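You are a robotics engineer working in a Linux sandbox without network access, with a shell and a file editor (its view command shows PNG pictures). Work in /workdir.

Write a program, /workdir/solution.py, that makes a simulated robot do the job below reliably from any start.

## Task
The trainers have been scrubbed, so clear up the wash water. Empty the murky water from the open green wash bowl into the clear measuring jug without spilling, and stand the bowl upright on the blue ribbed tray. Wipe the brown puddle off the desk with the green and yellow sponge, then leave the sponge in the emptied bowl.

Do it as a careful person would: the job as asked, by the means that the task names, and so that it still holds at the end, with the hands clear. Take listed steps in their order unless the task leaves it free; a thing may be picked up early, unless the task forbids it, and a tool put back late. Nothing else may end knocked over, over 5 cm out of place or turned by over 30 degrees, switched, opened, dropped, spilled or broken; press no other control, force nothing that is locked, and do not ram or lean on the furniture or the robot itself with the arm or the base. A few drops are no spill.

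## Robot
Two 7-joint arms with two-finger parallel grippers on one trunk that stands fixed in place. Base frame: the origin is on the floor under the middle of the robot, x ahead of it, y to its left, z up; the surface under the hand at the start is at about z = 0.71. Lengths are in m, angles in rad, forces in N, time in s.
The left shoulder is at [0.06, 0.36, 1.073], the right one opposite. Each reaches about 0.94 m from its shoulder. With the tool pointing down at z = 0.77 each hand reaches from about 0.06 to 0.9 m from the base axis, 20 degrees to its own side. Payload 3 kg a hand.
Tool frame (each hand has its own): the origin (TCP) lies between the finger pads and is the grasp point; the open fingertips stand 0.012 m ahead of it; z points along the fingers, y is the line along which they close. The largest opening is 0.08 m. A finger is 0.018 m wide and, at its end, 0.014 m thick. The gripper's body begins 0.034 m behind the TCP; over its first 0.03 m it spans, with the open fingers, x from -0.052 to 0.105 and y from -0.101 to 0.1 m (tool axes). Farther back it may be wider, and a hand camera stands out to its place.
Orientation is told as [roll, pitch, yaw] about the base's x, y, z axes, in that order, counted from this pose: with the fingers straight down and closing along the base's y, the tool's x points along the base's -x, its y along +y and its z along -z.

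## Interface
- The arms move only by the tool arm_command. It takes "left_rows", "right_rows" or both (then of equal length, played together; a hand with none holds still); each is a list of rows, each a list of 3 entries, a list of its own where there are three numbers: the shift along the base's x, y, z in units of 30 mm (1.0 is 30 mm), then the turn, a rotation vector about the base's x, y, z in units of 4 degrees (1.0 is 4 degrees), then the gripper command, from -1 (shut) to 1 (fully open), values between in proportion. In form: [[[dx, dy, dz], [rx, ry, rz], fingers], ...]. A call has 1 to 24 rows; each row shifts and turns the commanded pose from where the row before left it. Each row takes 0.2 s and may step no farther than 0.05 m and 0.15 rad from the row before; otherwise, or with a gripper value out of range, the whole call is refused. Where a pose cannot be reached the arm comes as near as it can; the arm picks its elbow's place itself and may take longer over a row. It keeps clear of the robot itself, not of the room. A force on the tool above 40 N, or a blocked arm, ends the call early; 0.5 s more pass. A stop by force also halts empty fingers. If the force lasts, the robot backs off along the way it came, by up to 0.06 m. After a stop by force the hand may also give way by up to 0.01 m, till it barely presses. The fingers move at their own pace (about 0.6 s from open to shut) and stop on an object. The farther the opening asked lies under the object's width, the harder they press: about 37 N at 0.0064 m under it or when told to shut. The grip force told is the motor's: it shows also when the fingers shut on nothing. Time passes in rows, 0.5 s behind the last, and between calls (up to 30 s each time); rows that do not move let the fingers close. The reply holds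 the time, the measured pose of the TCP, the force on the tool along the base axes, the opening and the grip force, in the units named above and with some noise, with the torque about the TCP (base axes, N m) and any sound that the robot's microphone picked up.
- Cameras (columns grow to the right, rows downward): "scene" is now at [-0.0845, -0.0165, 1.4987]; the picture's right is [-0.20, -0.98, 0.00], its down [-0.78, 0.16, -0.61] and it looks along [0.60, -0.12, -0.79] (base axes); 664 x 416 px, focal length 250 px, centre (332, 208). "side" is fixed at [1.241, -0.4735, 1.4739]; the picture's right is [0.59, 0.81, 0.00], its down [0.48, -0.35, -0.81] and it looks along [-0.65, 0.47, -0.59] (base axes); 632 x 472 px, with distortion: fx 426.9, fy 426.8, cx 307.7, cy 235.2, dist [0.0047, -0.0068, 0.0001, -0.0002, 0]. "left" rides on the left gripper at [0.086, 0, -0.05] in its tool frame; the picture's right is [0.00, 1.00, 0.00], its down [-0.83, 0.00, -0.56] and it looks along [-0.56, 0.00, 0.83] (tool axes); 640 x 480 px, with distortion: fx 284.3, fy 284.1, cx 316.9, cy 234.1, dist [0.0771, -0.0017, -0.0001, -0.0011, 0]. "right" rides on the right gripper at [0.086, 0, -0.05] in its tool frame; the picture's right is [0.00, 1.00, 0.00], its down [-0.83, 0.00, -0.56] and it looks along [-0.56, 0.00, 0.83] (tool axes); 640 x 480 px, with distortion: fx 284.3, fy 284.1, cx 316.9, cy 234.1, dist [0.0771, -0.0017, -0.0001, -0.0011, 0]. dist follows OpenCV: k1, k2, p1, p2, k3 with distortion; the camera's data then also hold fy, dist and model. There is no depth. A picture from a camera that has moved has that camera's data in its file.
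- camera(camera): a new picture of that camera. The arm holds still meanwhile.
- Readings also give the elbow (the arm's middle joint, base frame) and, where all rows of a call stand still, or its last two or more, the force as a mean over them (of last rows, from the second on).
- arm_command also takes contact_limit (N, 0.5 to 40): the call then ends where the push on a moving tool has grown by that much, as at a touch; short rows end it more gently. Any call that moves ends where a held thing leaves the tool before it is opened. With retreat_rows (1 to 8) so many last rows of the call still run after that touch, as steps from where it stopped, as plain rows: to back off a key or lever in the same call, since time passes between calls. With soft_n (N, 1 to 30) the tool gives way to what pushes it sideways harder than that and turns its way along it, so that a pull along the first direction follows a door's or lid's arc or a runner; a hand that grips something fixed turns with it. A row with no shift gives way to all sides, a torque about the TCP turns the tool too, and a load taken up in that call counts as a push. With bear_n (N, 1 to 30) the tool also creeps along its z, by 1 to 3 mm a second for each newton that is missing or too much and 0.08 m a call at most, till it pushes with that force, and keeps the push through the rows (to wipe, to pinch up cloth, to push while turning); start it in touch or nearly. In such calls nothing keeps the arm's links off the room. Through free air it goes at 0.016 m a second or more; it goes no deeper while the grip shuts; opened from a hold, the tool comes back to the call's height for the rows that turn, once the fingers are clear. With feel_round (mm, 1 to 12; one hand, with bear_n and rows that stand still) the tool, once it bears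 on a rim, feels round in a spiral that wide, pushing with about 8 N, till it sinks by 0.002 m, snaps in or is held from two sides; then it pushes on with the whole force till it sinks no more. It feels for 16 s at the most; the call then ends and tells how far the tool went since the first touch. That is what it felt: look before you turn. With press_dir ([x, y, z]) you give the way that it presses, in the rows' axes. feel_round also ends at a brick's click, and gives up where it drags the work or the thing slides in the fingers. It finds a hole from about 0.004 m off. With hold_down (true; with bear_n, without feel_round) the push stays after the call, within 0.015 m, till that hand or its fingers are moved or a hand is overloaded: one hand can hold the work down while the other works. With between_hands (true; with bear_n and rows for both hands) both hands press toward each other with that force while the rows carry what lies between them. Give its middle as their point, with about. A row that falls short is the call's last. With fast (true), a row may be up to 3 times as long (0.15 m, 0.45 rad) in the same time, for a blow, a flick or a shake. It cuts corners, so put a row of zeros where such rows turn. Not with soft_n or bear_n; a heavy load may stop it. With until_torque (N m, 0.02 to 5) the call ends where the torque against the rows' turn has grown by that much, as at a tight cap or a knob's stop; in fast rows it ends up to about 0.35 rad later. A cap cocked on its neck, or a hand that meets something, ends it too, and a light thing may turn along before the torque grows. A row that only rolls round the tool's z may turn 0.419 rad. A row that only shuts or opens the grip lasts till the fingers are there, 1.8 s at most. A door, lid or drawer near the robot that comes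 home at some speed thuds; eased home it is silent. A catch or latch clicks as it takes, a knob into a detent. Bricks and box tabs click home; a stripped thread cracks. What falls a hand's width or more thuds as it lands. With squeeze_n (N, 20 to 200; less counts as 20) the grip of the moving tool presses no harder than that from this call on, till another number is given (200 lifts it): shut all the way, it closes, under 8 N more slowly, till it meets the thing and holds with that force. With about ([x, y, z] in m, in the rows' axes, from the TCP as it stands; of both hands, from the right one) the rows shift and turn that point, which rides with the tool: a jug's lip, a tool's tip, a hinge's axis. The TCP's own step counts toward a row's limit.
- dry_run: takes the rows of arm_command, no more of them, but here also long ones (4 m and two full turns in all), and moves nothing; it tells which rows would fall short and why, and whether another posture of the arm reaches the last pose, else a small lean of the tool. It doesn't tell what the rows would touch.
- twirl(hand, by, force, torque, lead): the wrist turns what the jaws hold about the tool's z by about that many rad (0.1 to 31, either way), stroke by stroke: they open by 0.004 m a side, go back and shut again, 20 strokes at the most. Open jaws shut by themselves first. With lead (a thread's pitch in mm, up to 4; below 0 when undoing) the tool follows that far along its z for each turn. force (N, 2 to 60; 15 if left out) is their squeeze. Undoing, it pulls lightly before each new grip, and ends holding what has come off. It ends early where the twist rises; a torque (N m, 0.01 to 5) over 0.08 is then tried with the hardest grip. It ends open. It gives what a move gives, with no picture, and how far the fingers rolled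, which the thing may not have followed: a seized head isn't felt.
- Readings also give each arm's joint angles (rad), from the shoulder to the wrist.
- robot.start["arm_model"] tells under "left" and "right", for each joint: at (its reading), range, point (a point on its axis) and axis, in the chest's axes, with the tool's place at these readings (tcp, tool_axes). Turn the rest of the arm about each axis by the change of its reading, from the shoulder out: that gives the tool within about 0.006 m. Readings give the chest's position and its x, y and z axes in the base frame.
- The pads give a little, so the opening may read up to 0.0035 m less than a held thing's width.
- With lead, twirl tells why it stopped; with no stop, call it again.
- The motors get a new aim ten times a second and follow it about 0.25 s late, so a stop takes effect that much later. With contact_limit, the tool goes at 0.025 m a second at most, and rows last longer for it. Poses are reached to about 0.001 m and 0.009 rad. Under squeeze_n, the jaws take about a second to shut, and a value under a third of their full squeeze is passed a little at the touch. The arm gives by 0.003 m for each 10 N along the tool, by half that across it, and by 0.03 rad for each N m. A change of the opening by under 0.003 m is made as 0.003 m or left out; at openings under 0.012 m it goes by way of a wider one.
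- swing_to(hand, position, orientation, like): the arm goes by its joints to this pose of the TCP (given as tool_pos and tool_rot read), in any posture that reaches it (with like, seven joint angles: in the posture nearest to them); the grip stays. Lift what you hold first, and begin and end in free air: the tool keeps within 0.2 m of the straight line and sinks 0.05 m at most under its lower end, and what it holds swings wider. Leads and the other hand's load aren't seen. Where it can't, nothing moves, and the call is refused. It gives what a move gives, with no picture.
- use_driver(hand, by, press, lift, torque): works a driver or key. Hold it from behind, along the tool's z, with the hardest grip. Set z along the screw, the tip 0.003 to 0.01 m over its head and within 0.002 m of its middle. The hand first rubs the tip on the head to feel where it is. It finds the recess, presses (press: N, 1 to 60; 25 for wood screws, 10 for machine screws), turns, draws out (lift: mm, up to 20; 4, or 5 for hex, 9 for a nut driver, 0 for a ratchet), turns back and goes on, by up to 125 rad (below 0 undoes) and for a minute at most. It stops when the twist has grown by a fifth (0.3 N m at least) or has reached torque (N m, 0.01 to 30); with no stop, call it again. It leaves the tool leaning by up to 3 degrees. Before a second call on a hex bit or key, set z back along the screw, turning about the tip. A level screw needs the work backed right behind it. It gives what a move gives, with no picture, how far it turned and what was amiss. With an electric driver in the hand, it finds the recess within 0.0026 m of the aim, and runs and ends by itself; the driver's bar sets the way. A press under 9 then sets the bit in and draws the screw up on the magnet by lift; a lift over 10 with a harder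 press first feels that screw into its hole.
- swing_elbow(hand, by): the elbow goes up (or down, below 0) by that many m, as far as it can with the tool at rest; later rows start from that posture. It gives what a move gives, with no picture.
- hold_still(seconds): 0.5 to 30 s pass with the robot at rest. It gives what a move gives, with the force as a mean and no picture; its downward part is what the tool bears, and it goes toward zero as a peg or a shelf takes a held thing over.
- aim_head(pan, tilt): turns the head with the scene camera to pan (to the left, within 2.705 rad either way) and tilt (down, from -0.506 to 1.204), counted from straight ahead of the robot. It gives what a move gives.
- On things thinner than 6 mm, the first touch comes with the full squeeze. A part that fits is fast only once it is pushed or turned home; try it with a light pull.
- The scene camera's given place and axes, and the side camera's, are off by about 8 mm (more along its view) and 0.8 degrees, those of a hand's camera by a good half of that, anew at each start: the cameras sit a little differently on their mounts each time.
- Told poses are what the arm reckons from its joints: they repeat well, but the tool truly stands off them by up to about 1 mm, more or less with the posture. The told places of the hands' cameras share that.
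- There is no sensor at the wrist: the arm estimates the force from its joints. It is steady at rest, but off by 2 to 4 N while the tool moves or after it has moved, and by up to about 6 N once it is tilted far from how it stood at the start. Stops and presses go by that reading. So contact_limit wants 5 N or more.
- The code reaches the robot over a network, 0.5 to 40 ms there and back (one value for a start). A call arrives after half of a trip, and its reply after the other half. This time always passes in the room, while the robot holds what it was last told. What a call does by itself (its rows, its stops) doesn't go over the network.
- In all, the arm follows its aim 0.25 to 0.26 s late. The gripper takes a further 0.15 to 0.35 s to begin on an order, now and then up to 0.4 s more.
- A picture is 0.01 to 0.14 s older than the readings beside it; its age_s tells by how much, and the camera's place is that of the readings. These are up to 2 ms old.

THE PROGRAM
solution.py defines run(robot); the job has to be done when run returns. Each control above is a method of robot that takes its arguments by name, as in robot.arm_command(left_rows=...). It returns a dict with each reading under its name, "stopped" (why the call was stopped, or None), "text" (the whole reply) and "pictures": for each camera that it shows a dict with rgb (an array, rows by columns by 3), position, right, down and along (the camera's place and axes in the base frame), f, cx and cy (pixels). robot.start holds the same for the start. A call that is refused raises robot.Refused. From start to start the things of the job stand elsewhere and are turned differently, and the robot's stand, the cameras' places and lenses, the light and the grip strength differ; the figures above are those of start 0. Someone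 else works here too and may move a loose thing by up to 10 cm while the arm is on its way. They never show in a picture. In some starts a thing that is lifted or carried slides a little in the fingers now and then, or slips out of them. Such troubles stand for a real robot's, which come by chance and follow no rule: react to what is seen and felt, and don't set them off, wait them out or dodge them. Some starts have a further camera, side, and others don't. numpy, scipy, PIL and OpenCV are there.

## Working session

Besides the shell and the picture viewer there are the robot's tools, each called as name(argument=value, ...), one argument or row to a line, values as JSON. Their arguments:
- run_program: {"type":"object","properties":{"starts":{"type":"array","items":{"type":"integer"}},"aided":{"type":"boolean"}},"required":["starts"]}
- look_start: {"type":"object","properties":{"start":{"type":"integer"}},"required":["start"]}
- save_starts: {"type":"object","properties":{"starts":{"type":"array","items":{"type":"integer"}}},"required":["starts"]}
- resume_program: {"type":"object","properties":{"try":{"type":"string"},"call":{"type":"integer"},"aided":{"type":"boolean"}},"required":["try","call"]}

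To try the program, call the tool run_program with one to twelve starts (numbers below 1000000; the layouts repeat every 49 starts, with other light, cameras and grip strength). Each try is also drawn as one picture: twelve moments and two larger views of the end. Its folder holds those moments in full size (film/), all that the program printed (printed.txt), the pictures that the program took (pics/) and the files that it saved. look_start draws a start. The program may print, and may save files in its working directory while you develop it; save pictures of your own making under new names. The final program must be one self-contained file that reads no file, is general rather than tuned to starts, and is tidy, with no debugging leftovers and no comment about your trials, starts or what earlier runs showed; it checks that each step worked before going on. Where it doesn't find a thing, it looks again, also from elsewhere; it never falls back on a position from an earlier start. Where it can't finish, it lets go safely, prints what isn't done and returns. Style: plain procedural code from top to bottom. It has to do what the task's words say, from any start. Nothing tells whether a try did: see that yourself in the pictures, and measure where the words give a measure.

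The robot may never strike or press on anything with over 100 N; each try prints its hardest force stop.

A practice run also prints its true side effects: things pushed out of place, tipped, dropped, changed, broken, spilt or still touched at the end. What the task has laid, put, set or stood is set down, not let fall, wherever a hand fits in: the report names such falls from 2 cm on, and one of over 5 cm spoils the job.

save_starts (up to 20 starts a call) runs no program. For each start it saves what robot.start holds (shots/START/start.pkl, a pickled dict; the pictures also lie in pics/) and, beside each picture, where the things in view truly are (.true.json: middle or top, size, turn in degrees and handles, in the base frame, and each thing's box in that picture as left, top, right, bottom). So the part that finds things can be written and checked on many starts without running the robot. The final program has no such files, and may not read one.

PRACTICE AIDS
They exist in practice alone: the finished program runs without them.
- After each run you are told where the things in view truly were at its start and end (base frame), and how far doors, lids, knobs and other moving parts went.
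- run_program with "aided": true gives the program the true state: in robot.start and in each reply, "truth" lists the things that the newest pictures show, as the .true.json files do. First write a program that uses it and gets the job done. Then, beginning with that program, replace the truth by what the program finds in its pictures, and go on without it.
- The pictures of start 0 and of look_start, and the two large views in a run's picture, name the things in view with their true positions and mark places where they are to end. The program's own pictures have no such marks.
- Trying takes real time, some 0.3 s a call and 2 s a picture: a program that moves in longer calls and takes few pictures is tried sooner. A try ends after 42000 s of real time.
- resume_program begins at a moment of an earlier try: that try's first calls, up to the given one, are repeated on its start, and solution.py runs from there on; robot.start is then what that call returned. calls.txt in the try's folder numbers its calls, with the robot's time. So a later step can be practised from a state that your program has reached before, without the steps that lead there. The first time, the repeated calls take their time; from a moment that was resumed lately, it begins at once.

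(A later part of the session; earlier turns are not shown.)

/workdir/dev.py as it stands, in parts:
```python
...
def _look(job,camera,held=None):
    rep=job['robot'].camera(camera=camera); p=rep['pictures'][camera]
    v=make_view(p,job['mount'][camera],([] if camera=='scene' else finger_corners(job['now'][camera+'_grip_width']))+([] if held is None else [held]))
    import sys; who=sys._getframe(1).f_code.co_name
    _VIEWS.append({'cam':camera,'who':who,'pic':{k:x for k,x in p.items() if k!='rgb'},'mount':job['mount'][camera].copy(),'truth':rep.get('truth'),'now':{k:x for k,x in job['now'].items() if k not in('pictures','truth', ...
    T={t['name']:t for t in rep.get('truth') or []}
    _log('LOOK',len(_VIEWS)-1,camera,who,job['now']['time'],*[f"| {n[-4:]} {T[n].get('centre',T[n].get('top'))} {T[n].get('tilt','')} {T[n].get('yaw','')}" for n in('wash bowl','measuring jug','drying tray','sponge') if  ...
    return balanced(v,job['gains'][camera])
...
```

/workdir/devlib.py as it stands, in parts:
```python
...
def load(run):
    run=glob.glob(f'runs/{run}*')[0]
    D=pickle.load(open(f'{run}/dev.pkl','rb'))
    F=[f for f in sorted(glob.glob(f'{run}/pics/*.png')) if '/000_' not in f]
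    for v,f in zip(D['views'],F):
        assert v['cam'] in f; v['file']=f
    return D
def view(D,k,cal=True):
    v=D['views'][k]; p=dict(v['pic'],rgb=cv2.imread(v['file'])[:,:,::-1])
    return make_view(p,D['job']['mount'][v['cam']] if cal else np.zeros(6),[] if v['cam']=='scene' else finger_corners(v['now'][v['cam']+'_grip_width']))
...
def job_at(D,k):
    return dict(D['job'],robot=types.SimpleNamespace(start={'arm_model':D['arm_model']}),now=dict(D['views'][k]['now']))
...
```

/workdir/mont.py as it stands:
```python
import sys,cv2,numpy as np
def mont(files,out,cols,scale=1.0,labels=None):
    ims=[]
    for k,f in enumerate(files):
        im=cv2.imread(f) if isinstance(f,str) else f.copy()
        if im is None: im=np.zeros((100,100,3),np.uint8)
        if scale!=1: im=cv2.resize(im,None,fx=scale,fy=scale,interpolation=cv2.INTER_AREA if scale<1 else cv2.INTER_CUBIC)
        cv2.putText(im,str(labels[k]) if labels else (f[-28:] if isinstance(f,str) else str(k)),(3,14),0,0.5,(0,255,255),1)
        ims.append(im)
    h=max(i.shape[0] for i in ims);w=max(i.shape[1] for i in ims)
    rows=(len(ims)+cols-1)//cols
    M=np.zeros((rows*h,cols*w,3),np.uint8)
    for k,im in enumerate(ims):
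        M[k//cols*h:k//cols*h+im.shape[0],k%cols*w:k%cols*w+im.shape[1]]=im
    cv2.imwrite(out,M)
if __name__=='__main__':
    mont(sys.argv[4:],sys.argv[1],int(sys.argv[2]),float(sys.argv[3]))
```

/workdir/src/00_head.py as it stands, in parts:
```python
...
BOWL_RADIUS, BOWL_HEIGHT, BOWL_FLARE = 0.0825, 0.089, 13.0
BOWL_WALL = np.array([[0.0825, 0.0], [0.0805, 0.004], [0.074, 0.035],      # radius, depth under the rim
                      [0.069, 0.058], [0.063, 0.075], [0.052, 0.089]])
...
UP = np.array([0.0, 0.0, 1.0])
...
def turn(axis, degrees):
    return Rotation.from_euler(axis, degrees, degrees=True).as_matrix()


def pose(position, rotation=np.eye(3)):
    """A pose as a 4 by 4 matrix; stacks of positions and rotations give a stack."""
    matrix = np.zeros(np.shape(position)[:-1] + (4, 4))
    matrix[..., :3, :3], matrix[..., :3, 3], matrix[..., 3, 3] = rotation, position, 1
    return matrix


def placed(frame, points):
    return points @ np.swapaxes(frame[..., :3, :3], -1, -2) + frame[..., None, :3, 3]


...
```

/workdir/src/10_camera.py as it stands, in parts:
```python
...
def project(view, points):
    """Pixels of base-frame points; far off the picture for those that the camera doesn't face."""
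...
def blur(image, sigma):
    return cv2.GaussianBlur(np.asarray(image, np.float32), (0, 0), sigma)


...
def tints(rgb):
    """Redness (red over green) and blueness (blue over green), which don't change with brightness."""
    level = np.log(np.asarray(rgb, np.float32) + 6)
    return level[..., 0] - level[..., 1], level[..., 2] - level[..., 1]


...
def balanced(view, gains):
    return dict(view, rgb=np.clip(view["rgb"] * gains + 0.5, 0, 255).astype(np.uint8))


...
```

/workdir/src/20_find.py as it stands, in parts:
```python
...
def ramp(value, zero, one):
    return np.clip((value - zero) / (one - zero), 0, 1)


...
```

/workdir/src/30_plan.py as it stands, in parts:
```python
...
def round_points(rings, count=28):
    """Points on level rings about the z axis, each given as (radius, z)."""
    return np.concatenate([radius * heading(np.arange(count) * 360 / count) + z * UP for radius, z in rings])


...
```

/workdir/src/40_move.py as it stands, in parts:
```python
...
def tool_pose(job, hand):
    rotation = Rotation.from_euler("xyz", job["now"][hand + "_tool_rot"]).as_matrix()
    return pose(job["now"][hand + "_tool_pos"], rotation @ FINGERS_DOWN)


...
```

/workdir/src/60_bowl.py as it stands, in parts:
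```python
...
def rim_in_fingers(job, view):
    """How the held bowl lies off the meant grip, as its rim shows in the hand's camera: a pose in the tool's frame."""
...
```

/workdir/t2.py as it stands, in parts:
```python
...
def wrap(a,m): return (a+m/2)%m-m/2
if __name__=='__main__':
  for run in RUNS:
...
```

```bash
cd /workdir; for s in 150 152; do echo "=========== $s"; grep -v "^ extend\|rim score\|oblong score\|views_from" runs/025_start$s/log.txt | cut -c1-200 | awk '/####/{p=1} /== stand_bowl/{p=0;q=1} p&&!q' | head -70; done
```

```text
=========== 150
#### shifted bowl [0.7153 0.2325]
== take_bowl 53.0
  play left 17  t 64.6 [0.7714, 0.3304, 0.9407] [-13.0, 0.0, -30.0] F [-2.6, -1.2, -0.4] T [-0.01, -0.13, 0.11] w 0.0479 0.0 q [-0.2, 0.73, 0.26, 1.34, 0.03, 1.21, -0.52]  
  play left 4  t 66.1 [0.7625, 0.3136, 0.854] [-13.0, 0.0, -30.0] F [-1.7, -1.5, -0.2] T [0.04, -0.17, 0.09] w 0.0479 0.1 q [-0.2, 0.82, 0.29, 1.43, -0.01, 1.03, -0.51]  
LOOK 15 left take_bowl 66.1
 find bowl 1 {'at': [0.764, 0.3037]}
LOOK 16 scene seen_by_head 66.1
 find jug 1 {'at': [0.4904, 0.2974]}
  play left 3  t 67.3 [0.7612, 0.313, 0.8537] [-13.0, 0.0, -30.0] F [0.5, -1.8, 1.0] T [0.3, -0.01, 0.14] w 0.0479 0.0 q [-0.2, 0.82, 0.28, 1.44, -0.01, 1.02, -0.5]  
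  play left 6  t 69.0 [0.7725, 0.3305, 0.9411] [-13.0, -0.0, -30.0] F [0.0, -1.4, -1.1] T [0.11, 0.0, -0.25] w 0.0479 0.0 q [-0.22, 0.74, 0.29, 1.34, 0.0, 1.2, -0.51]  
== look_again 69.0
  play left 13  t 72.2 [0.5394, 0.3206, 1.1599] [0.0, -15.0, 0.0] F [0.0, -1.6, -1.0] T [0.28, -0.13, -0.07] w 0.0799 0.1 q [-0.24, -0.41, 0.29, 2.33, 0.12, 0.96, -0.01]  
  play left 3  t 73.4 [0.5603, 0.2668, 1.1803] [0.0, -15.0, 0.0] F [-1.5, -0.4, 0.3] T [0.06, -0.16, -0.17] w 0.0799 0.0 q [-0.22, -0.34, 0.38, 2.2, 0.09, 1.0, 0.11]  
  play left 7  t 75.4 [0.4897, 0.2666, 1.1403] [-0.0, 14.0, 0.0] F [-0.4, -2.6, 0.1] T [0.4, 0.09, 0.06] w 0.0799 0.1 q [-0.2, -0.24, 0.36, 2.1, 0.12, 1.5, 0.12]  
  play left 3  t 76.6 [0.4652, 0.3199, 1.1294] [-0.0, 14.0, 0.0] F [-0.8, -1.8, 0.2] T [0.24, 0.06, -0.09] w 0.0799 0.0 q [-0.24, -0.33, 0.29, 2.22, 0.1, 1.49, 0.01]  
  play left 10  t 79.2 [0.4193, 0.4202, 1.1502] [0.0, 0.0, -45.0] F [-0.3, -2.2, -0.7] T [0.51, -0.13, -0.07] w 0.0799 0.0 q [-0.18, -0.62, 0.01, 2.45, 0.0, 1.3, -0.96]  
 find bowl 4 {'at': [0.7652, 0.3033]}
 find jug 4 {'at': [0.4809, 0.291]}
  play left 16  t 86.8 [0.7539, 0.4162, 0.9414] [-13.0, -0.0, 6.0] F [0.0, -1.9, -1.4] T [0.06, -0.12, 0.13] w 0.0479 0.0 q [-0.16, 0.58, 0.04, 1.58, 0.24, 1.0, -0.16]  
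  play left 4  t 88.2 [0.7553, 0.3954, 0.8527] [-13.0, 0.0, 6.0] F [-0.8, -2.8, 1.9] T [0.25, -0.15, 0.01] w 0.0479 0.0 q [-0.14, 0.72, 0.05, 1.6, 0.25, 0.84, -0.16]  
LOOK 21 left take_bowl 88.2
 find bowl 1 {'at': [0.7664, 0.3036]}
LOOK 22 scene seen_by_head 88.2
 find jug 1 {'at': [0.4904, 0.2973]}
  play left 3  t 89.4 [0.7574, 0.3884, 0.8202] [-13.0, 0.0, 6.0] F [0.1, -1.8, 0.0] T [0.28, 0.1, 0.14] w 0.0479 0.0 q [-0.14, 0.78, 0.07, 1.58, 0.26, 0.8, -0.17]  
  play left 23 {'contact_limit': 6} t 94.5 [0.7574, 0.3797, 0.7763] [-13.0, -0.0, 6.0] F [-1.8, -2.8, -0.1] T [0.24, 0.01, 0.24] w 0.0479 0.0 q [-0.12, 0.86, 0.07, 1.56, 0.26, 0.72, -0.17]  
  play left 5  t 97.0 [0.7572, 0.3793, 0.7768] [-13.0, -0.0, 6.0] F [-0.9, -1.6, 1.4] T [-0.17, 0.12, 0.07] w 0.0043 32.2 q [-0.13, 0.86, 0.07, 1.56, 0.27, 0.72, -0.18]  
LOOK 23 left lift_bowl 97.0
 rim_in_fingers slide 2 roll 4.5
  play left 3  t 98.2 [0.7588, 0.3789, 0.8049] [-12.0, 0.0, 6.0] F [0.6, -2.8, -5.6] T [0.6, 0.09, -0.13] w 0.0043 32.2 q [-0.11, 0.81, 0.06, 1.57, 0.25, 0.77, -0.14]  
  play left 8  t 100.4 [0.7587, 0.3781, 0.8853] [-13.0, 0.0, 6.0] F [-1.0, -1.1, -6.4] T [0.38, 0.02, 0.02] w 0.0043 31.8 q [-0.12, 0.67, 0.06, 1.59, 0.25, 0.9, -0.12]  
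  play left 3  t 101.5 [0.7588, 0.3791, 0.916] [-13.0, -0.0, 6.0] F [-0.3, -1.0, -6.7] T [0.52, 0.0, -0.03] w 0.0043 32.0 q [-0.12, 0.62, 0.06, 1.58, 0.24, 0.94, -0.12]  
  play left 4  t 102.8 [0.7585, 0.3779, 0.9523] [-13.0, -0.0, 6.0] F [-0.2, -2.8, -5.8] T [0.74, 0.07, -0.11] w 0.0043 32.0 q [-0.12, 0.57, 0.06, 1.57, 0.23, 1.0, -0.09]  
LOOK 24 left lift_bowl 102.8
 rim_in_fingers slide 0 roll 1.5
#### shifted jug [0.4308 0.3598]
== pour 102.8
  play left 16  t 106.8 [0.6195, 0.4605, 0.9515] [-13.0, 2.0, -5.0] F [0.3, -1.1, -6.9] T [0.61, 0.03, 0.05] w 0.0043 32.1 q [-0.26, 0.25, 0.04, 2.05, 0.24, 0.95, -0.45]  
  play left 17  t 110.8 [0.4796, 0.5453, 0.9502] [-13.0, 3.0, -15.0] F [1.5, -2.5, -5.6] T [0.72, 0.07, 0.0] w 0.0043 31.5 q [-0.39, 0.01, -0.07, 2.37, 0.17, 0.96, -0.83]  
LOOK 25 scene seen_by_head 110.8
 find jug 1 {'at': [0.486, 0.2985]}
  play left 11  t 113.8 [0.5491, 0.4667, 0.9513] [-13.0, 3.0, -23.0] F [-2.0, -1.6, -4.5] T [0.48, -0.22, -0.07] w 0.0043 32.0 q [-0.29, 0.11, 0.03, 2.23, 0.17, 0.99, -0.76]  
LOOK 26 scene seen_by_head 113.8
 find jug 1 {'at': [0.4856, 0.2984]}
LOOK 27 left line_up_with_jug 113.8
 rim_in_fingers slide 1 roll 1.5
  play left 6  t 115.6 [0.5302, 0.4222, 0.9302] [-13.0, 3.0, -23.0] F [-1.7, -2.0, -4.2] T [0.65, -0.2, 0.13] w 0.0043 31.8 q [-0.24, 0.08, 0.07, 2.34, 0.2, 0.9, -0.72]  
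  play left 10  t 118.2 [0.53, 0.4192, 0.9736] [9.0, 3.0, -22.0] F [-0.9, -1.6, -5.2] T [0.53, -0.2, -0.08] w 0.0043 31.3 q [-0.2, -0.09, 0.12, 2.46, -0.22, 0.76, -0.32]  
LOOK 28 scene seen_by_head 118.2
 find jug 1 {'at': [0.4849, 0.2959]}
LOOK 29 left line_up_with_jug 118.2
 rim_in_fingers slide 18 roll 12.0
  play left 5  t 119.8 [0.5265, 0.4182, 0.9915] [9.0, -7.0, -23.0] F [-0.2, -1.5, -3.9] T [0.54, -0.28, -0.09] w 0.0043 32.2 q [-0.19, -0.2, 0.08, 2.57, -0.12, 0.58, -0.42]  
  play left 24  t 125.1 [0.4702, 0.2829, 1.0279] [83.0, -1.0, -30.0] F [-0.9, 2.6, -0.2] T [0.15, 0.03, -0.43] w 0.004 32.1 q [-0.58, -0.21, 1.25, 2.61, -1.27, 1.4, 0.95]  
  play left 3  t 126.5 [0.465, 0.2674, 1.0264] [89.0, 0.0, -30.0] F [-0.8, 1.4, -1.1] T [0.02, 0.12, -0.37] w 0.004 31.8 q [-0.62, 0.09, 1.38, 2.57, -1.4, 1.75, 1.04]  
  play left 24  t 134.4 [0.529, 0.426, 0.9476] [-13.0, -7.0, -21.0] F [-0.6, -3.0, -0.6] T [0.23, 0.1, 0.28] w 0.004 32.1 q [-0.16, -0.02, -0.04, 2.44, 0.37, 0.77, -0.85]  
  play left 3  t 135.5 [0.5501, 0.4679, 0.9508] [-13.0, 3.0, -23.0] F [-1.0, -2.7, -0.3] T [0.28, -0.16, 0.06] w 0.004 32.5 q [-0.19, 0.12, -0.08, 2.22, 0.19, 0.99, -0.78]  
LOOK 30 left pour 135.5
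 rim_in_fingers slide 5 roll 1.5
 water 0.00
#### shifted tray [0.4095 0.0185]
=========== 152
#### shifted bowl [0.665  0.1175]
== take_bowl 52.6
  play left 17  t 64.5 [0.7217, 0.2163, 0.9414] [-13.0, -0.0, -30.0] F [-0.3, -0.5, 1.7] T [0.12, -0.14, -0.1] w 0.0479 0.0 q [-0.11, 0.59, 0.34, 1.59, 0.03, 1.06, -0.36]  
  play left 4  t 65.9 [0.7118, 0.1977, 0.8532] [-13.0, 0.0, -30.0] F [0.5, -0.3, 1.5] T [-0.05, -0.13, 0.0] w 0.0479 0.0 q [-0.07, 0.71, 0.32, 1.65, 0.01, 0.89, -0.34]  
LOOK 15 left take_bowl 65.9
 find bowl 1 {'at': [0.7141, 0.1888]}
LOOK 16 scene seen_by_head 65.9
 find jug 1 {'at': [0.4788, 0.2852]}
  play left 3  t 67.1 [0.7121, 0.1985, 0.8537] [-13.0, 0.0, -30.0] F [0.0, -0.8, 0.2] T [-0.11, -0.19, 0.02] w 0.0479 0.1 q [-0.08, 0.71, 0.32, 1.65, 0.01, 0.89, -0.35]  
  play left 6  t 68.8 [0.7208, 0.215, 0.9413] [-13.0, -0.0, -30.0] F [0.7, -0.7, -0.4] T [-0.01, -0.12, -0.33] w 0.0479 0.1 q [-0.11, 0.59, 0.33, 1.6, 0.03, 1.06, -0.36]  
== look_again 68.8
  play left 12  t 71.8 [0.5402, 0.3205, 1.1604] [0.0, -15.0, 0.0] F [1.9, -0.2, -1.6] T [0.01, -0.03, 0.08] w 0.0802 0.1 q [-0.26, -0.42, 0.31, 2.33, 0.13, 0.96, -0.02]  
  play left 3  t 73.0 [0.5605, 0.2672, 1.1797] [-0.0, -15.0, -0.0] F [0.5, 0.0, -0.5] T [-0.1, -0.16, 0.04] w 0.0802 0.0 q [-0.23, -0.34, 0.38, 2.2, 0.11, 1.0, 0.09]  
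  play left 7  t 75.0 [0.4894, 0.267, 1.1397] [0.0, 14.0, 0.0] F [-1.0, -1.3, -0.2] T [0.18, -0.21, -0.11] w 0.0802 0.1 q [-0.22, -0.24, 0.38, 2.1, 0.12, 1.51, 0.12]  
  play left 3  t 76.3 [0.4647, 0.32, 1.1304] [-0.0, 14.0, -0.0] F [-1.4, -1.7, -1.8] T [0.18, -0.46, -0.26] w 0.0802 0.0 q [-0.25, -0.33, 0.3, 2.22, 0.1, 1.49, -0.0]  
  play left 10  t 78.9 [0.4202, 0.4193, 1.1498] [0.0, 0.0, -45.0] F [0.4, -1.7, -0.6] T [0.22, -0.27, -0.01] w 0.0802 0.0 q [-0.19, -0.62, 0.02, 2.45, 0.01, 1.3, -0.96]  
 find bowl 4 {'at': [0.7164, 0.1879]}
 find jug 4 {'at': [0.4727, 0.2808]}
  play left 16  t 86.5 [0.7285, 0.301, 0.9411] [-13.0, 0.0, -6.0] F [-0.4, -0.9, 0.4] T [0.02, -0.23, 0.02] w 0.0479 0.0 q [-0.08, 0.52, 0.14, 1.68, 0.19, 0.96, -0.18]  
  play left 4  t 87.8 [0.7263, 0.2798, 0.854] [-13.0, -0.0, -6.0] F [1.9, -1.5, 0.6] T [0.15, -0.11, 0.08] w 0.0479 0.1 q [-0.05, 0.65, 0.14, 1.72, 0.2, 0.79, -0.18]  
LOOK 21 left take_bowl 87.8
 find bowl 1 {'at': [0.7164, 0.1883]}
LOOK 22 scene seen_by_head 87.8
 find jug 1 {'at': [0.4787, 0.2852]}
  play left 3  t 89.0 [0.7253, 0.2737, 0.8188] [-13.0, 0.0, -6.0] F [0.9, -1.3, -1.2] T [0.04, -0.14, -0.02] w 0.0479 0.1 q [-0.04, 0.72, 0.14, 1.71, 0.2, 0.74, -0.18]  
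  play left 23 {'contact_limit': 6} t 94.2 [0.7251, 0.2618, 0.7754] [-13.0, -0.0, -6.0] F [0.7, -0.3, 0.3] T [0.03, 0.01, 0.05] w 0.0479 0.0 q [-0.02, 0.81, 0.15, 1.68, 0.2, 0.67, -0.18]  
  play left 5  t 96.3 [0.7249, 0.2619, 0.776] [-14.0, -0.0, -6.0] F [-1.2, -1.9, 1.1] T [-0.18, -0.22, -0.16] w 0.0042 30.7 q [-0.03, 0.81, 0.15, 1.68, 0.2, 0.67, -0.19]  
LOOK 23 left lift_bowl 96.3
 rim_in_fingers slide 2 roll 1.5
  play left 3  t 97.6 [0.7247, 0.263, 0.8054] [-12.0, 0.0, -6.0] F [0.3, -0.6, -4.4] T [0.4, -0.3, -0.14] w 0.0042 30.8 q [-0.01, 0.74, 0.14, 1.7, 0.18, 0.72, -0.15]  
  play left 8  t 99.7 [0.7244, 0.264, 0.8857] [-14.0, 0.0, -6.0] F [-0.4, 0.2, -6.1] T [0.17, -0.35, -0.11] w 0.0042 30.7 q [-0.04, 0.6, 0.15, 1.72, 0.2, 0.84, -0.15]  
  play left 3  t 101.0 [0.7238, 0.2621, 0.9152] [-13.0, 0.0, -6.0] F [-0.5, 0.2, -4.9] T [0.19, -0.23, 0.0] w 0.0042 31.1 q [-0.03, 0.55, 0.15, 1.72, 0.19, 0.89, -0.12]  
  play left 4  t 102.3 [0.7243, 0.2623, 0.9525] [-13.0, 0.0, -6.0] F [-0.8, -0.6, -4.5] T [0.35, -0.26, -0.15] w 0.0042 31.3 q [-0.03, 0.5, 0.15, 1.7, 0.18, 0.96, -0.11]  
LOOK 24 left lift_bowl 102.3
 rim_in_fingers slide 28 roll -12.0
  play left 4  t 103.8 [0.7243, 0.2639, 0.9152] [-13.0, -0.0, -6.0] F [0.0, -1.0, -4.8] T [0.43, -0.32, 0.06] w 0.0042 30.9 q [-0.04, 0.55, 0.15, 1.72, 0.19, 0.89, -0.13]  
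  play left 3  t 104.9 [0.7244, 0.2629, 0.8858] [-13.0, -0.0, -6.0] F [-0.1, -1.8, -4.1] T [0.45, -0.28, 0.07] w 0.0042 30.3 q [-0.03, 0.6, 0.15, 1.72, 0.2, 0.84, -0.14]  
  play left 5  t 106.6 [0.7313, 0.2682, 0.8202] [-13.0, 14.0, -9.0] F [0.5, -0.5, -4.3] T [0.41, -0.19, 0.04] w 0.0042 30.8 q [-0.01, 0.86, 0.12, 1.4, 0.13, 1.14, -0.12]  
  play left 17 {'contact_limit': 6} t 110.6 [0.7312, 0.2677, 0.7881] [-13.0, 13.0, -9.0] F [-0.2, -0.4, -4.9] T [0.52, -0.11, 0.18] w 0.0042 31.0 q [-0.01, 0.91, 0.12, 1.4, 0.13, 1.09, -0.13]  
  play left 5  t 112.7 [0.7317, 0.268, 0.7878] [-13.0, 13.0, -9.0] F [-0.5, -1.0, 1.2] T [0.18, -0.24, 0.06] w 0.0479 0.1 q [-0.01, 0.92, 0.12, 1.39, 0.13, 1.09, -0.13]  
  play left 6  t 114.4 [0.7517, 0.2826, 0.8649] [-13.0, 13.0, -9.0] F [-0.2, -1.2, -0.1] T [0.03, -0.26, -0.23] w 0.0479 0.0 q [-0.02, 0.86, 0.12, 1.28, 0.13, 1.26, -0.12]  
  play left 4  t 115.8 [0.7266, 0.281, 0.8529] [-13.0, -0.0, -6.0] F [-0.3, -1.0, 0.4] T [0.14, -0.01, 0.06] w 0.0479 0.1 q [-0.05, 0.65, 0.15, 1.72, 0.2, 0.79, -0.18]  
  play left 6  t 117.5 [0.728, 0.3007, 0.9411] [-13.0, -0.0, -6.0] F [1.1, -0.3, -0.3] T [0.1, -0.1, -0.16] w 0.0479 0.1 q [-0.08, 0.52, 0.14, 1.69, 0.19, 0.96, -0.18]  
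== look_again 117.5
  play left 12  t 120.5 [0.5397, 0.3193, 1.1601] [-0.0, -15.0, 0.0] F [-0.2, -1.5, -0.8] T [0.22, -0.07, -0.08] w 0.0802 0.1 q [-0.06, -0.4, 0.14, 2.33, 0.05, 0.95, 0.05]  
  play left 3  t 121.7 [0.5604, 0.2669, 1.1799] [0.0, -15.0, -0.0] F [-0.1, -0.7, 0.5] T [0.12, -0.18, 0.06] w 0.0802 0.0 q [-0.04, -0.32, 0.22, 2.2, 0.02, 0.99, 0.16]  
  play left 7  t 123.7 [0.4896, 0.2669, 1.1401] [0.0, 14.0, 0.0] F [-0.5, -0.2, 0.3] T [-0.02, -0.31, -0.18] w 0.0802 0.0 q [-0.03, -0.22, 0.2, 2.1, 0.08, 1.51, 0.15]  
  play left 3  t 124.9 [0.4659, 0.3211, 1.1306] [0.0, 14.0, -0.0] F [-1.0, -2.4, 0.0] T [0.2, -0.54, -0.31] w 0.0802 0.0 q [-0.06, -0.31, 0.13, 2.21, 0.05, 1.49, 0.04]  
  play left 10  t 127.5 [0.4197, 0.4194, 1.1498] [0.0, 0.0, -45.0] F [0.5, -0.9, 0.0] T [0.14, -0.42, -0.02] w 0.0802 0.1 q [-0.03, -0.62, -0.11, 2.46, -0.07, 1.31, -0.89]  
 find bowl 4 {'at': [0.7059, 0.1971]}
 find jug 4 {'at': [0.4726, 0.281]}
  play left 15  t 135.0 [0.7176, 0.3091, 0.9416] [-13.0, 0.0, -6.0] F [0.8, -0.6, 1.2] T [-0.18, -0.01, -0.07] w 0.0479 0.0 q [0.04, 0.48, -0.01, 1.74, 0.29, 0.96, -0.26]  
  play left 4  t 136.3 [0.716, 0.2903, 0.8535] [-13.0, -0.0, -6.0] F [0.5, -2.0, -0.5] T [0.04, -0.12, -0.03] w 0.0479 0.0 q [0.06, 0.62, 0.01, 1.76, 0.31, 0.79, -0.26]  
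LOOK 29 left take_bowl 136.3
 find bowl 1 {'at': [0.7062, 0.198]}
LOOK 30 scene seen_by_head 136.3
 find jug 1 {'at': [0.4787, 0.2852]}
  play left 3  t 137.6 [0.7145, 0.2822, 0.819] [-13.0, -0.0, -6.0] F [0.2, -0.2, 0.1] T [-0.06, -0.15, 0.06] w 0.0479 0.1 q [0.06, 0.68, 0.02, 1.76, 0.32, 0.73, -0.26]  
  play left 23 {'contact_limit': 6} t 142.7 [0.7148, 0.2737, 0.7757] [-13.0, -0.0, -6.0] F [0.5, -1.2, 0.3] T [0.28, -0.18, 0.01] w 0.0479 0.0 q [0.06, 0.78, 0.04, 1.73, 0.33, 0.67, -0.28]  
  play left 5  t 145.1 [0.7148, 0.2733, 0.7762] [-14.0, -0.0, -6.0] F [-0.9, 0.0, 1.6] T [-0.11, -0.37, -0.09] w 0.0042 30.5 q [0.05, 0.78, 0.04, 1.73, 0.34, 0.68, -0.29]  
LOOK 31 left lift_bowl 145.1
 rim_in_fingers slide 2 roll 0.0
  play left 3  t 146.4 [0.7144, 0.2723, 0.8056] [-12.0, 0.0, -6.0] F [1.0, 0.3, 0.1] T [-0.1, -0.06, -0.11] w 0.0027 31.1 q [0.08, 0.71, 0.02, 1.74, 0.31, 0.72, -0.24]  
== recover 148.3
  play left 5  t 150.3 [0.7134, 0.2731, 0.883] [-13.0, 0.0, -6.0] F [0.1, -1.0, -1.1] T [-0.05, -0.01, -0.26] w 0.0483 0.1 q [0.08, 0.56, 0.02, 1.77, 0.29, 0.83, -0.22]  
  play left 5  t 151.8 [0.7144, 0.2729, 0.9599] [-13.0, -0.0, -6.0] F [-1.6, 0.5, 0.1] T [0.11, -0.41, -0.19] w 0.0483 0.0 q [0.08, 0.45, 0.01, 1.74, 0.27, 0.97, -0.18]  
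== look_again 151.8
  play left 11  t 154.6 [0.5393, 0.3208, 1.16] [0.0, -15.0, -0.0] F [0.9, -0.4, -0.8] T [0.14, -0.05, -0.14] w 0.0802 0.1 q [0.08, -0.39, 0.0, 2.33, -0.02, 0.95, 0.1]  
  play left 3  t 155.8 [0.5607, 0.2662, 1.1794] [0.0, -15.0, -0.0] F [-0.3, 0.4, 0.7] T [-0.15, 0.07, -0.05] w 0.0802 0.0 q [0.11, -0.31, 0.08, 2.2, -0.03, 1.0, 0.2]  
  play left 7  t 157.8 [0.4893, 0.267, 1.1397] [0.0, 14.0, 0.0] F [0.4, -1.3, 0.6] T [0.24, -0.16, -0.07] w 0.0802 0.0 q [0.12, -0.22, 0.06, 2.1, 0.06, 1.5, 0.18]  
```

View /workdir/runs/025_start150/film.png

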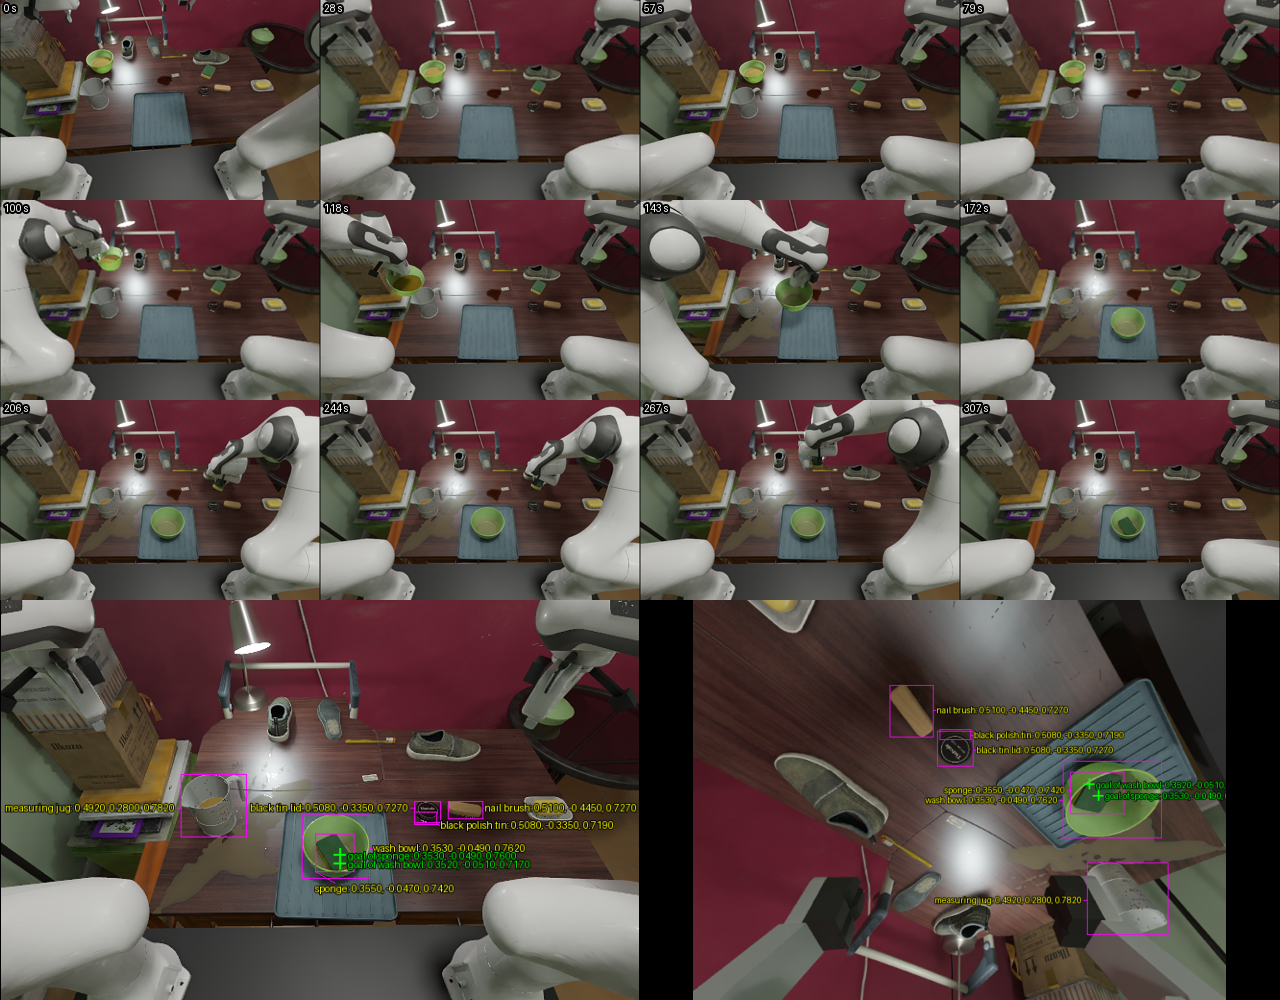

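```bash
cd /workdir && cat > t16.py <<'E'
from devlib import *
import sys
def ims(run,ks):
    D=load(run); out=[]
    for k in ks:
        j=job_at(D,k); j['meant grip']=D['views'][k]['grip']; v=balanced(view(D,k),D['job'].get('gains',{}).get('left',np.ones(3)))
        s=rim_in_fingers(j,v); im=v['rgb'][:,:,::-1].copy()
        rim=placed(np.linalg.inv(j["meant grip"]), round_points([(BOWL_RADIUS - 0.0015, -0.001)], 180))
        for S,c in((np.eye(4),(255,0,0)),(s,(0,0,255))):
            for p in project(v,placed(tool_pose(j,'left')@S,rim)): cv2.circle(im,(int(p[0]),int(p[1])),1,c,-1)
        cv2.putText(im,f'{run} {k}',(5,20),0,.6,(0,255,255),2); out.append(im)
    return out
if __name__=='__main__':
    mont(ims('025_start150',[27,29])+ims('025_start152',[23,24]),'v/a.png',2)
E
python3 t16.py
```

```text
(no output)
```

View /workdir/v/a.png

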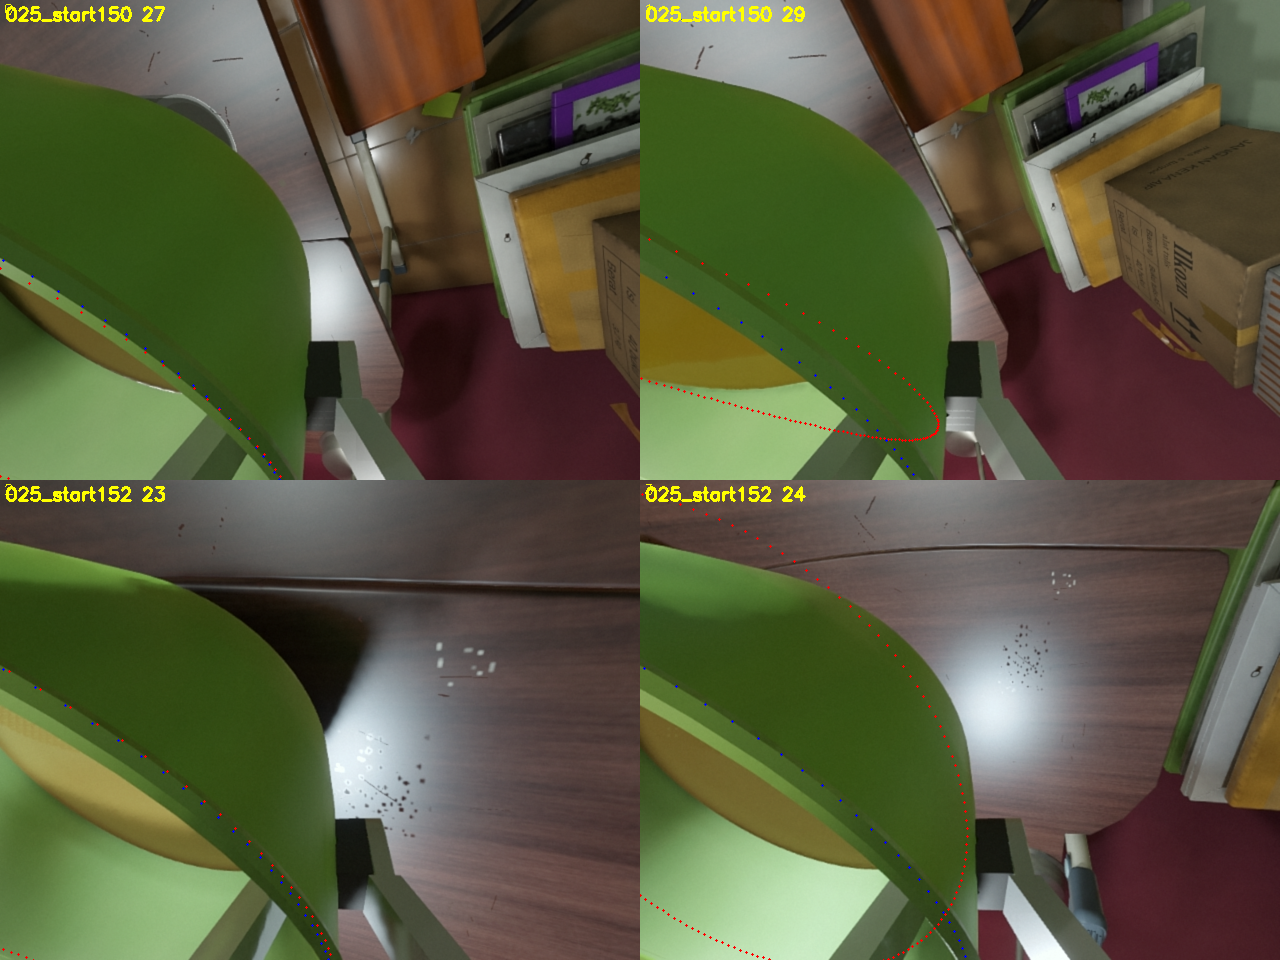

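```bash
cd /workdir; cat inhand.py; cat > t17.py <<'E'
from devlib import *
import sys
SL,RO=np.mgrid[-0.008:0.0281:0.001,-12:12.1:1.0].reshape(2,-1)
SH=pose(SL[:,None]*UP,turn("y",RO[:,None]))
def sil(job,view):
    tool=tool_pose(job,'left')
    wall=placed(np.linalg.inv(job['meant grip']),round_points([(r,-d) for r,d in BOWL_WALL],90))
    redness,blueness=tints(blur(view['rgb'],1))
    ev=(2*ramp(redness,-0.05,-0.15)*ramp(blueness,-0.15,-0.3)-1)*(view['clear']>0)
    rim=project(view,placed(tool,wall[:90]))
    ev=cv2.resize(ev.astype(np.float32),None,fx=.5,fy=.5,interpolation=cv2.INTER_AREA)
    sc=[]
    for px in project(view,placed(tool@SH,wall)):
        m=np.zeros(ev.shape,np.uint8)
        cv2.fillConvexPoly(m,cv2.convexHull((px[px[:,0]>-5000]*8).astype(np.int32)),1,cv2.LINE_8,4)
        sc.append((m*ev).sum())
    return np.array(sc),ev
def items():
    for r in sorted(glob.glob('runs/*/dev.pkl')):
        run=r.split('/')[1]
        try: D=load(run)
        except Exception: continue
        for k,v in enumerate(D['views']):
            if v['cam']=='left' and v.get('grip') is not None and v['now']['left_grip_width']<0.01 and 'file' in v: yield run,D,k
def jv(D,k):
    j=job_at(D,k); j['meant grip']=D['views'][k]['grip']
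    return j,balanced(view(D,k),D['job'].get('gains',{}).get('left',np.ones(3)))
if __name__=='__main__':
    print(len(list(items())))
    out=[]
    for run,ks in(('025_start150',[27,29]),('025_start152',[23,24]),('024_start114',[17,18])):
        D=load(run)
        for k in ks:
            j,v=jv(D,k); t=time.time(); sc,ev=sil(j,v); b=sc.argmax(); print(run,k,SL[b],RO[b],time.time()-t)
            im=v['rgb'][:,:,::-1].copy()
            wall=placed(np.linalg.inv(j['meant grip']),round_points([(r,-d) for r,d in BOWL_WALL],90))
            for S,c in((np.eye(4),(255,0,0)),(SH[b],(0,0,255))):
                px=project(v,placed(tool_pose(j,'left')@S,wall)); cv2.polylines(im,[cv2.convexHull(px[px[:,0]>-5000].astype(np.int32))],True,c,1)
            m=cv2.applyColorMap(np.clip(255-(sc.max()-sc)/8,0,255).astype(np.uint8).reshape(37,25),cv2.COLORMAP_JET)
            im[-185:,-125:]=cv2.resize(m,None,fx=5,fy=5,interpolation=cv2.INTER_NEAREST)
            out.append(im)
    mont(out,'v/a.png',2)
E
python3 t17.py
```

```text
import sys
from devlib import *
for run in sorted(glob.glob(f'runs/{sys.argv[1]}*')):
    D=load(run[5:]); s=''; s2=''; last={}; mv=''
    for k,v in enumerate(D['views']):
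        j={'now':v['now']}
        for n in('wash bowl','measuring jug','drying tray','sponge'):
            t=tru(D,k,n)
            if not t: continue
            c=np.array(t.get('centre',t.get('top')))
            if n=='wash bowl' and v['now']['left_grasp_force']>10 and v['grip'] is not None:
                B=tool_pose(j,'left')@np.linalg.inv(v['grip']); o=(np.linalg.inv(B)@[*c,1])[:3]+[0,0,.0445]
                s+=' %d:%s t%d'%(k,(o*1000).round().astype(int).tolist(),t['tilt']); last.pop(n,0)
            elif n=='sponge' and v['now']['right_grasp_force']>2:
                o=(np.linalg.inv(tool_pose(j,'right'))@[*c,1])[:3]; s2+=' %d:%s'%(k,(o*1000).round().astype(int).tolist()); last.pop(n,0)
            else:
                if n in last and apart(c,last[n])>0.006: mv+=f' MOVED {n} before look {k} {v["who"]} by {(c-last[n]).round(3)}'
                last[n]=c
    print(run[5:],'bowl',s,'| sponge',s2,mv)
294
025_start150 27 -0.003 4.0 0.11850976943969727
025_start150 29 -0.003 5.0 0.10651373863220215
025_start152 23 -0.008 0.0 0.10368585586547852
025_start152 24 -0.008 0.0 0.1015467643737793
024_start114 17 0.006 -3.0 0.10087466239929199
024_start114 18 0.005000000000000001 -3.0 0.10173535346984863
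```

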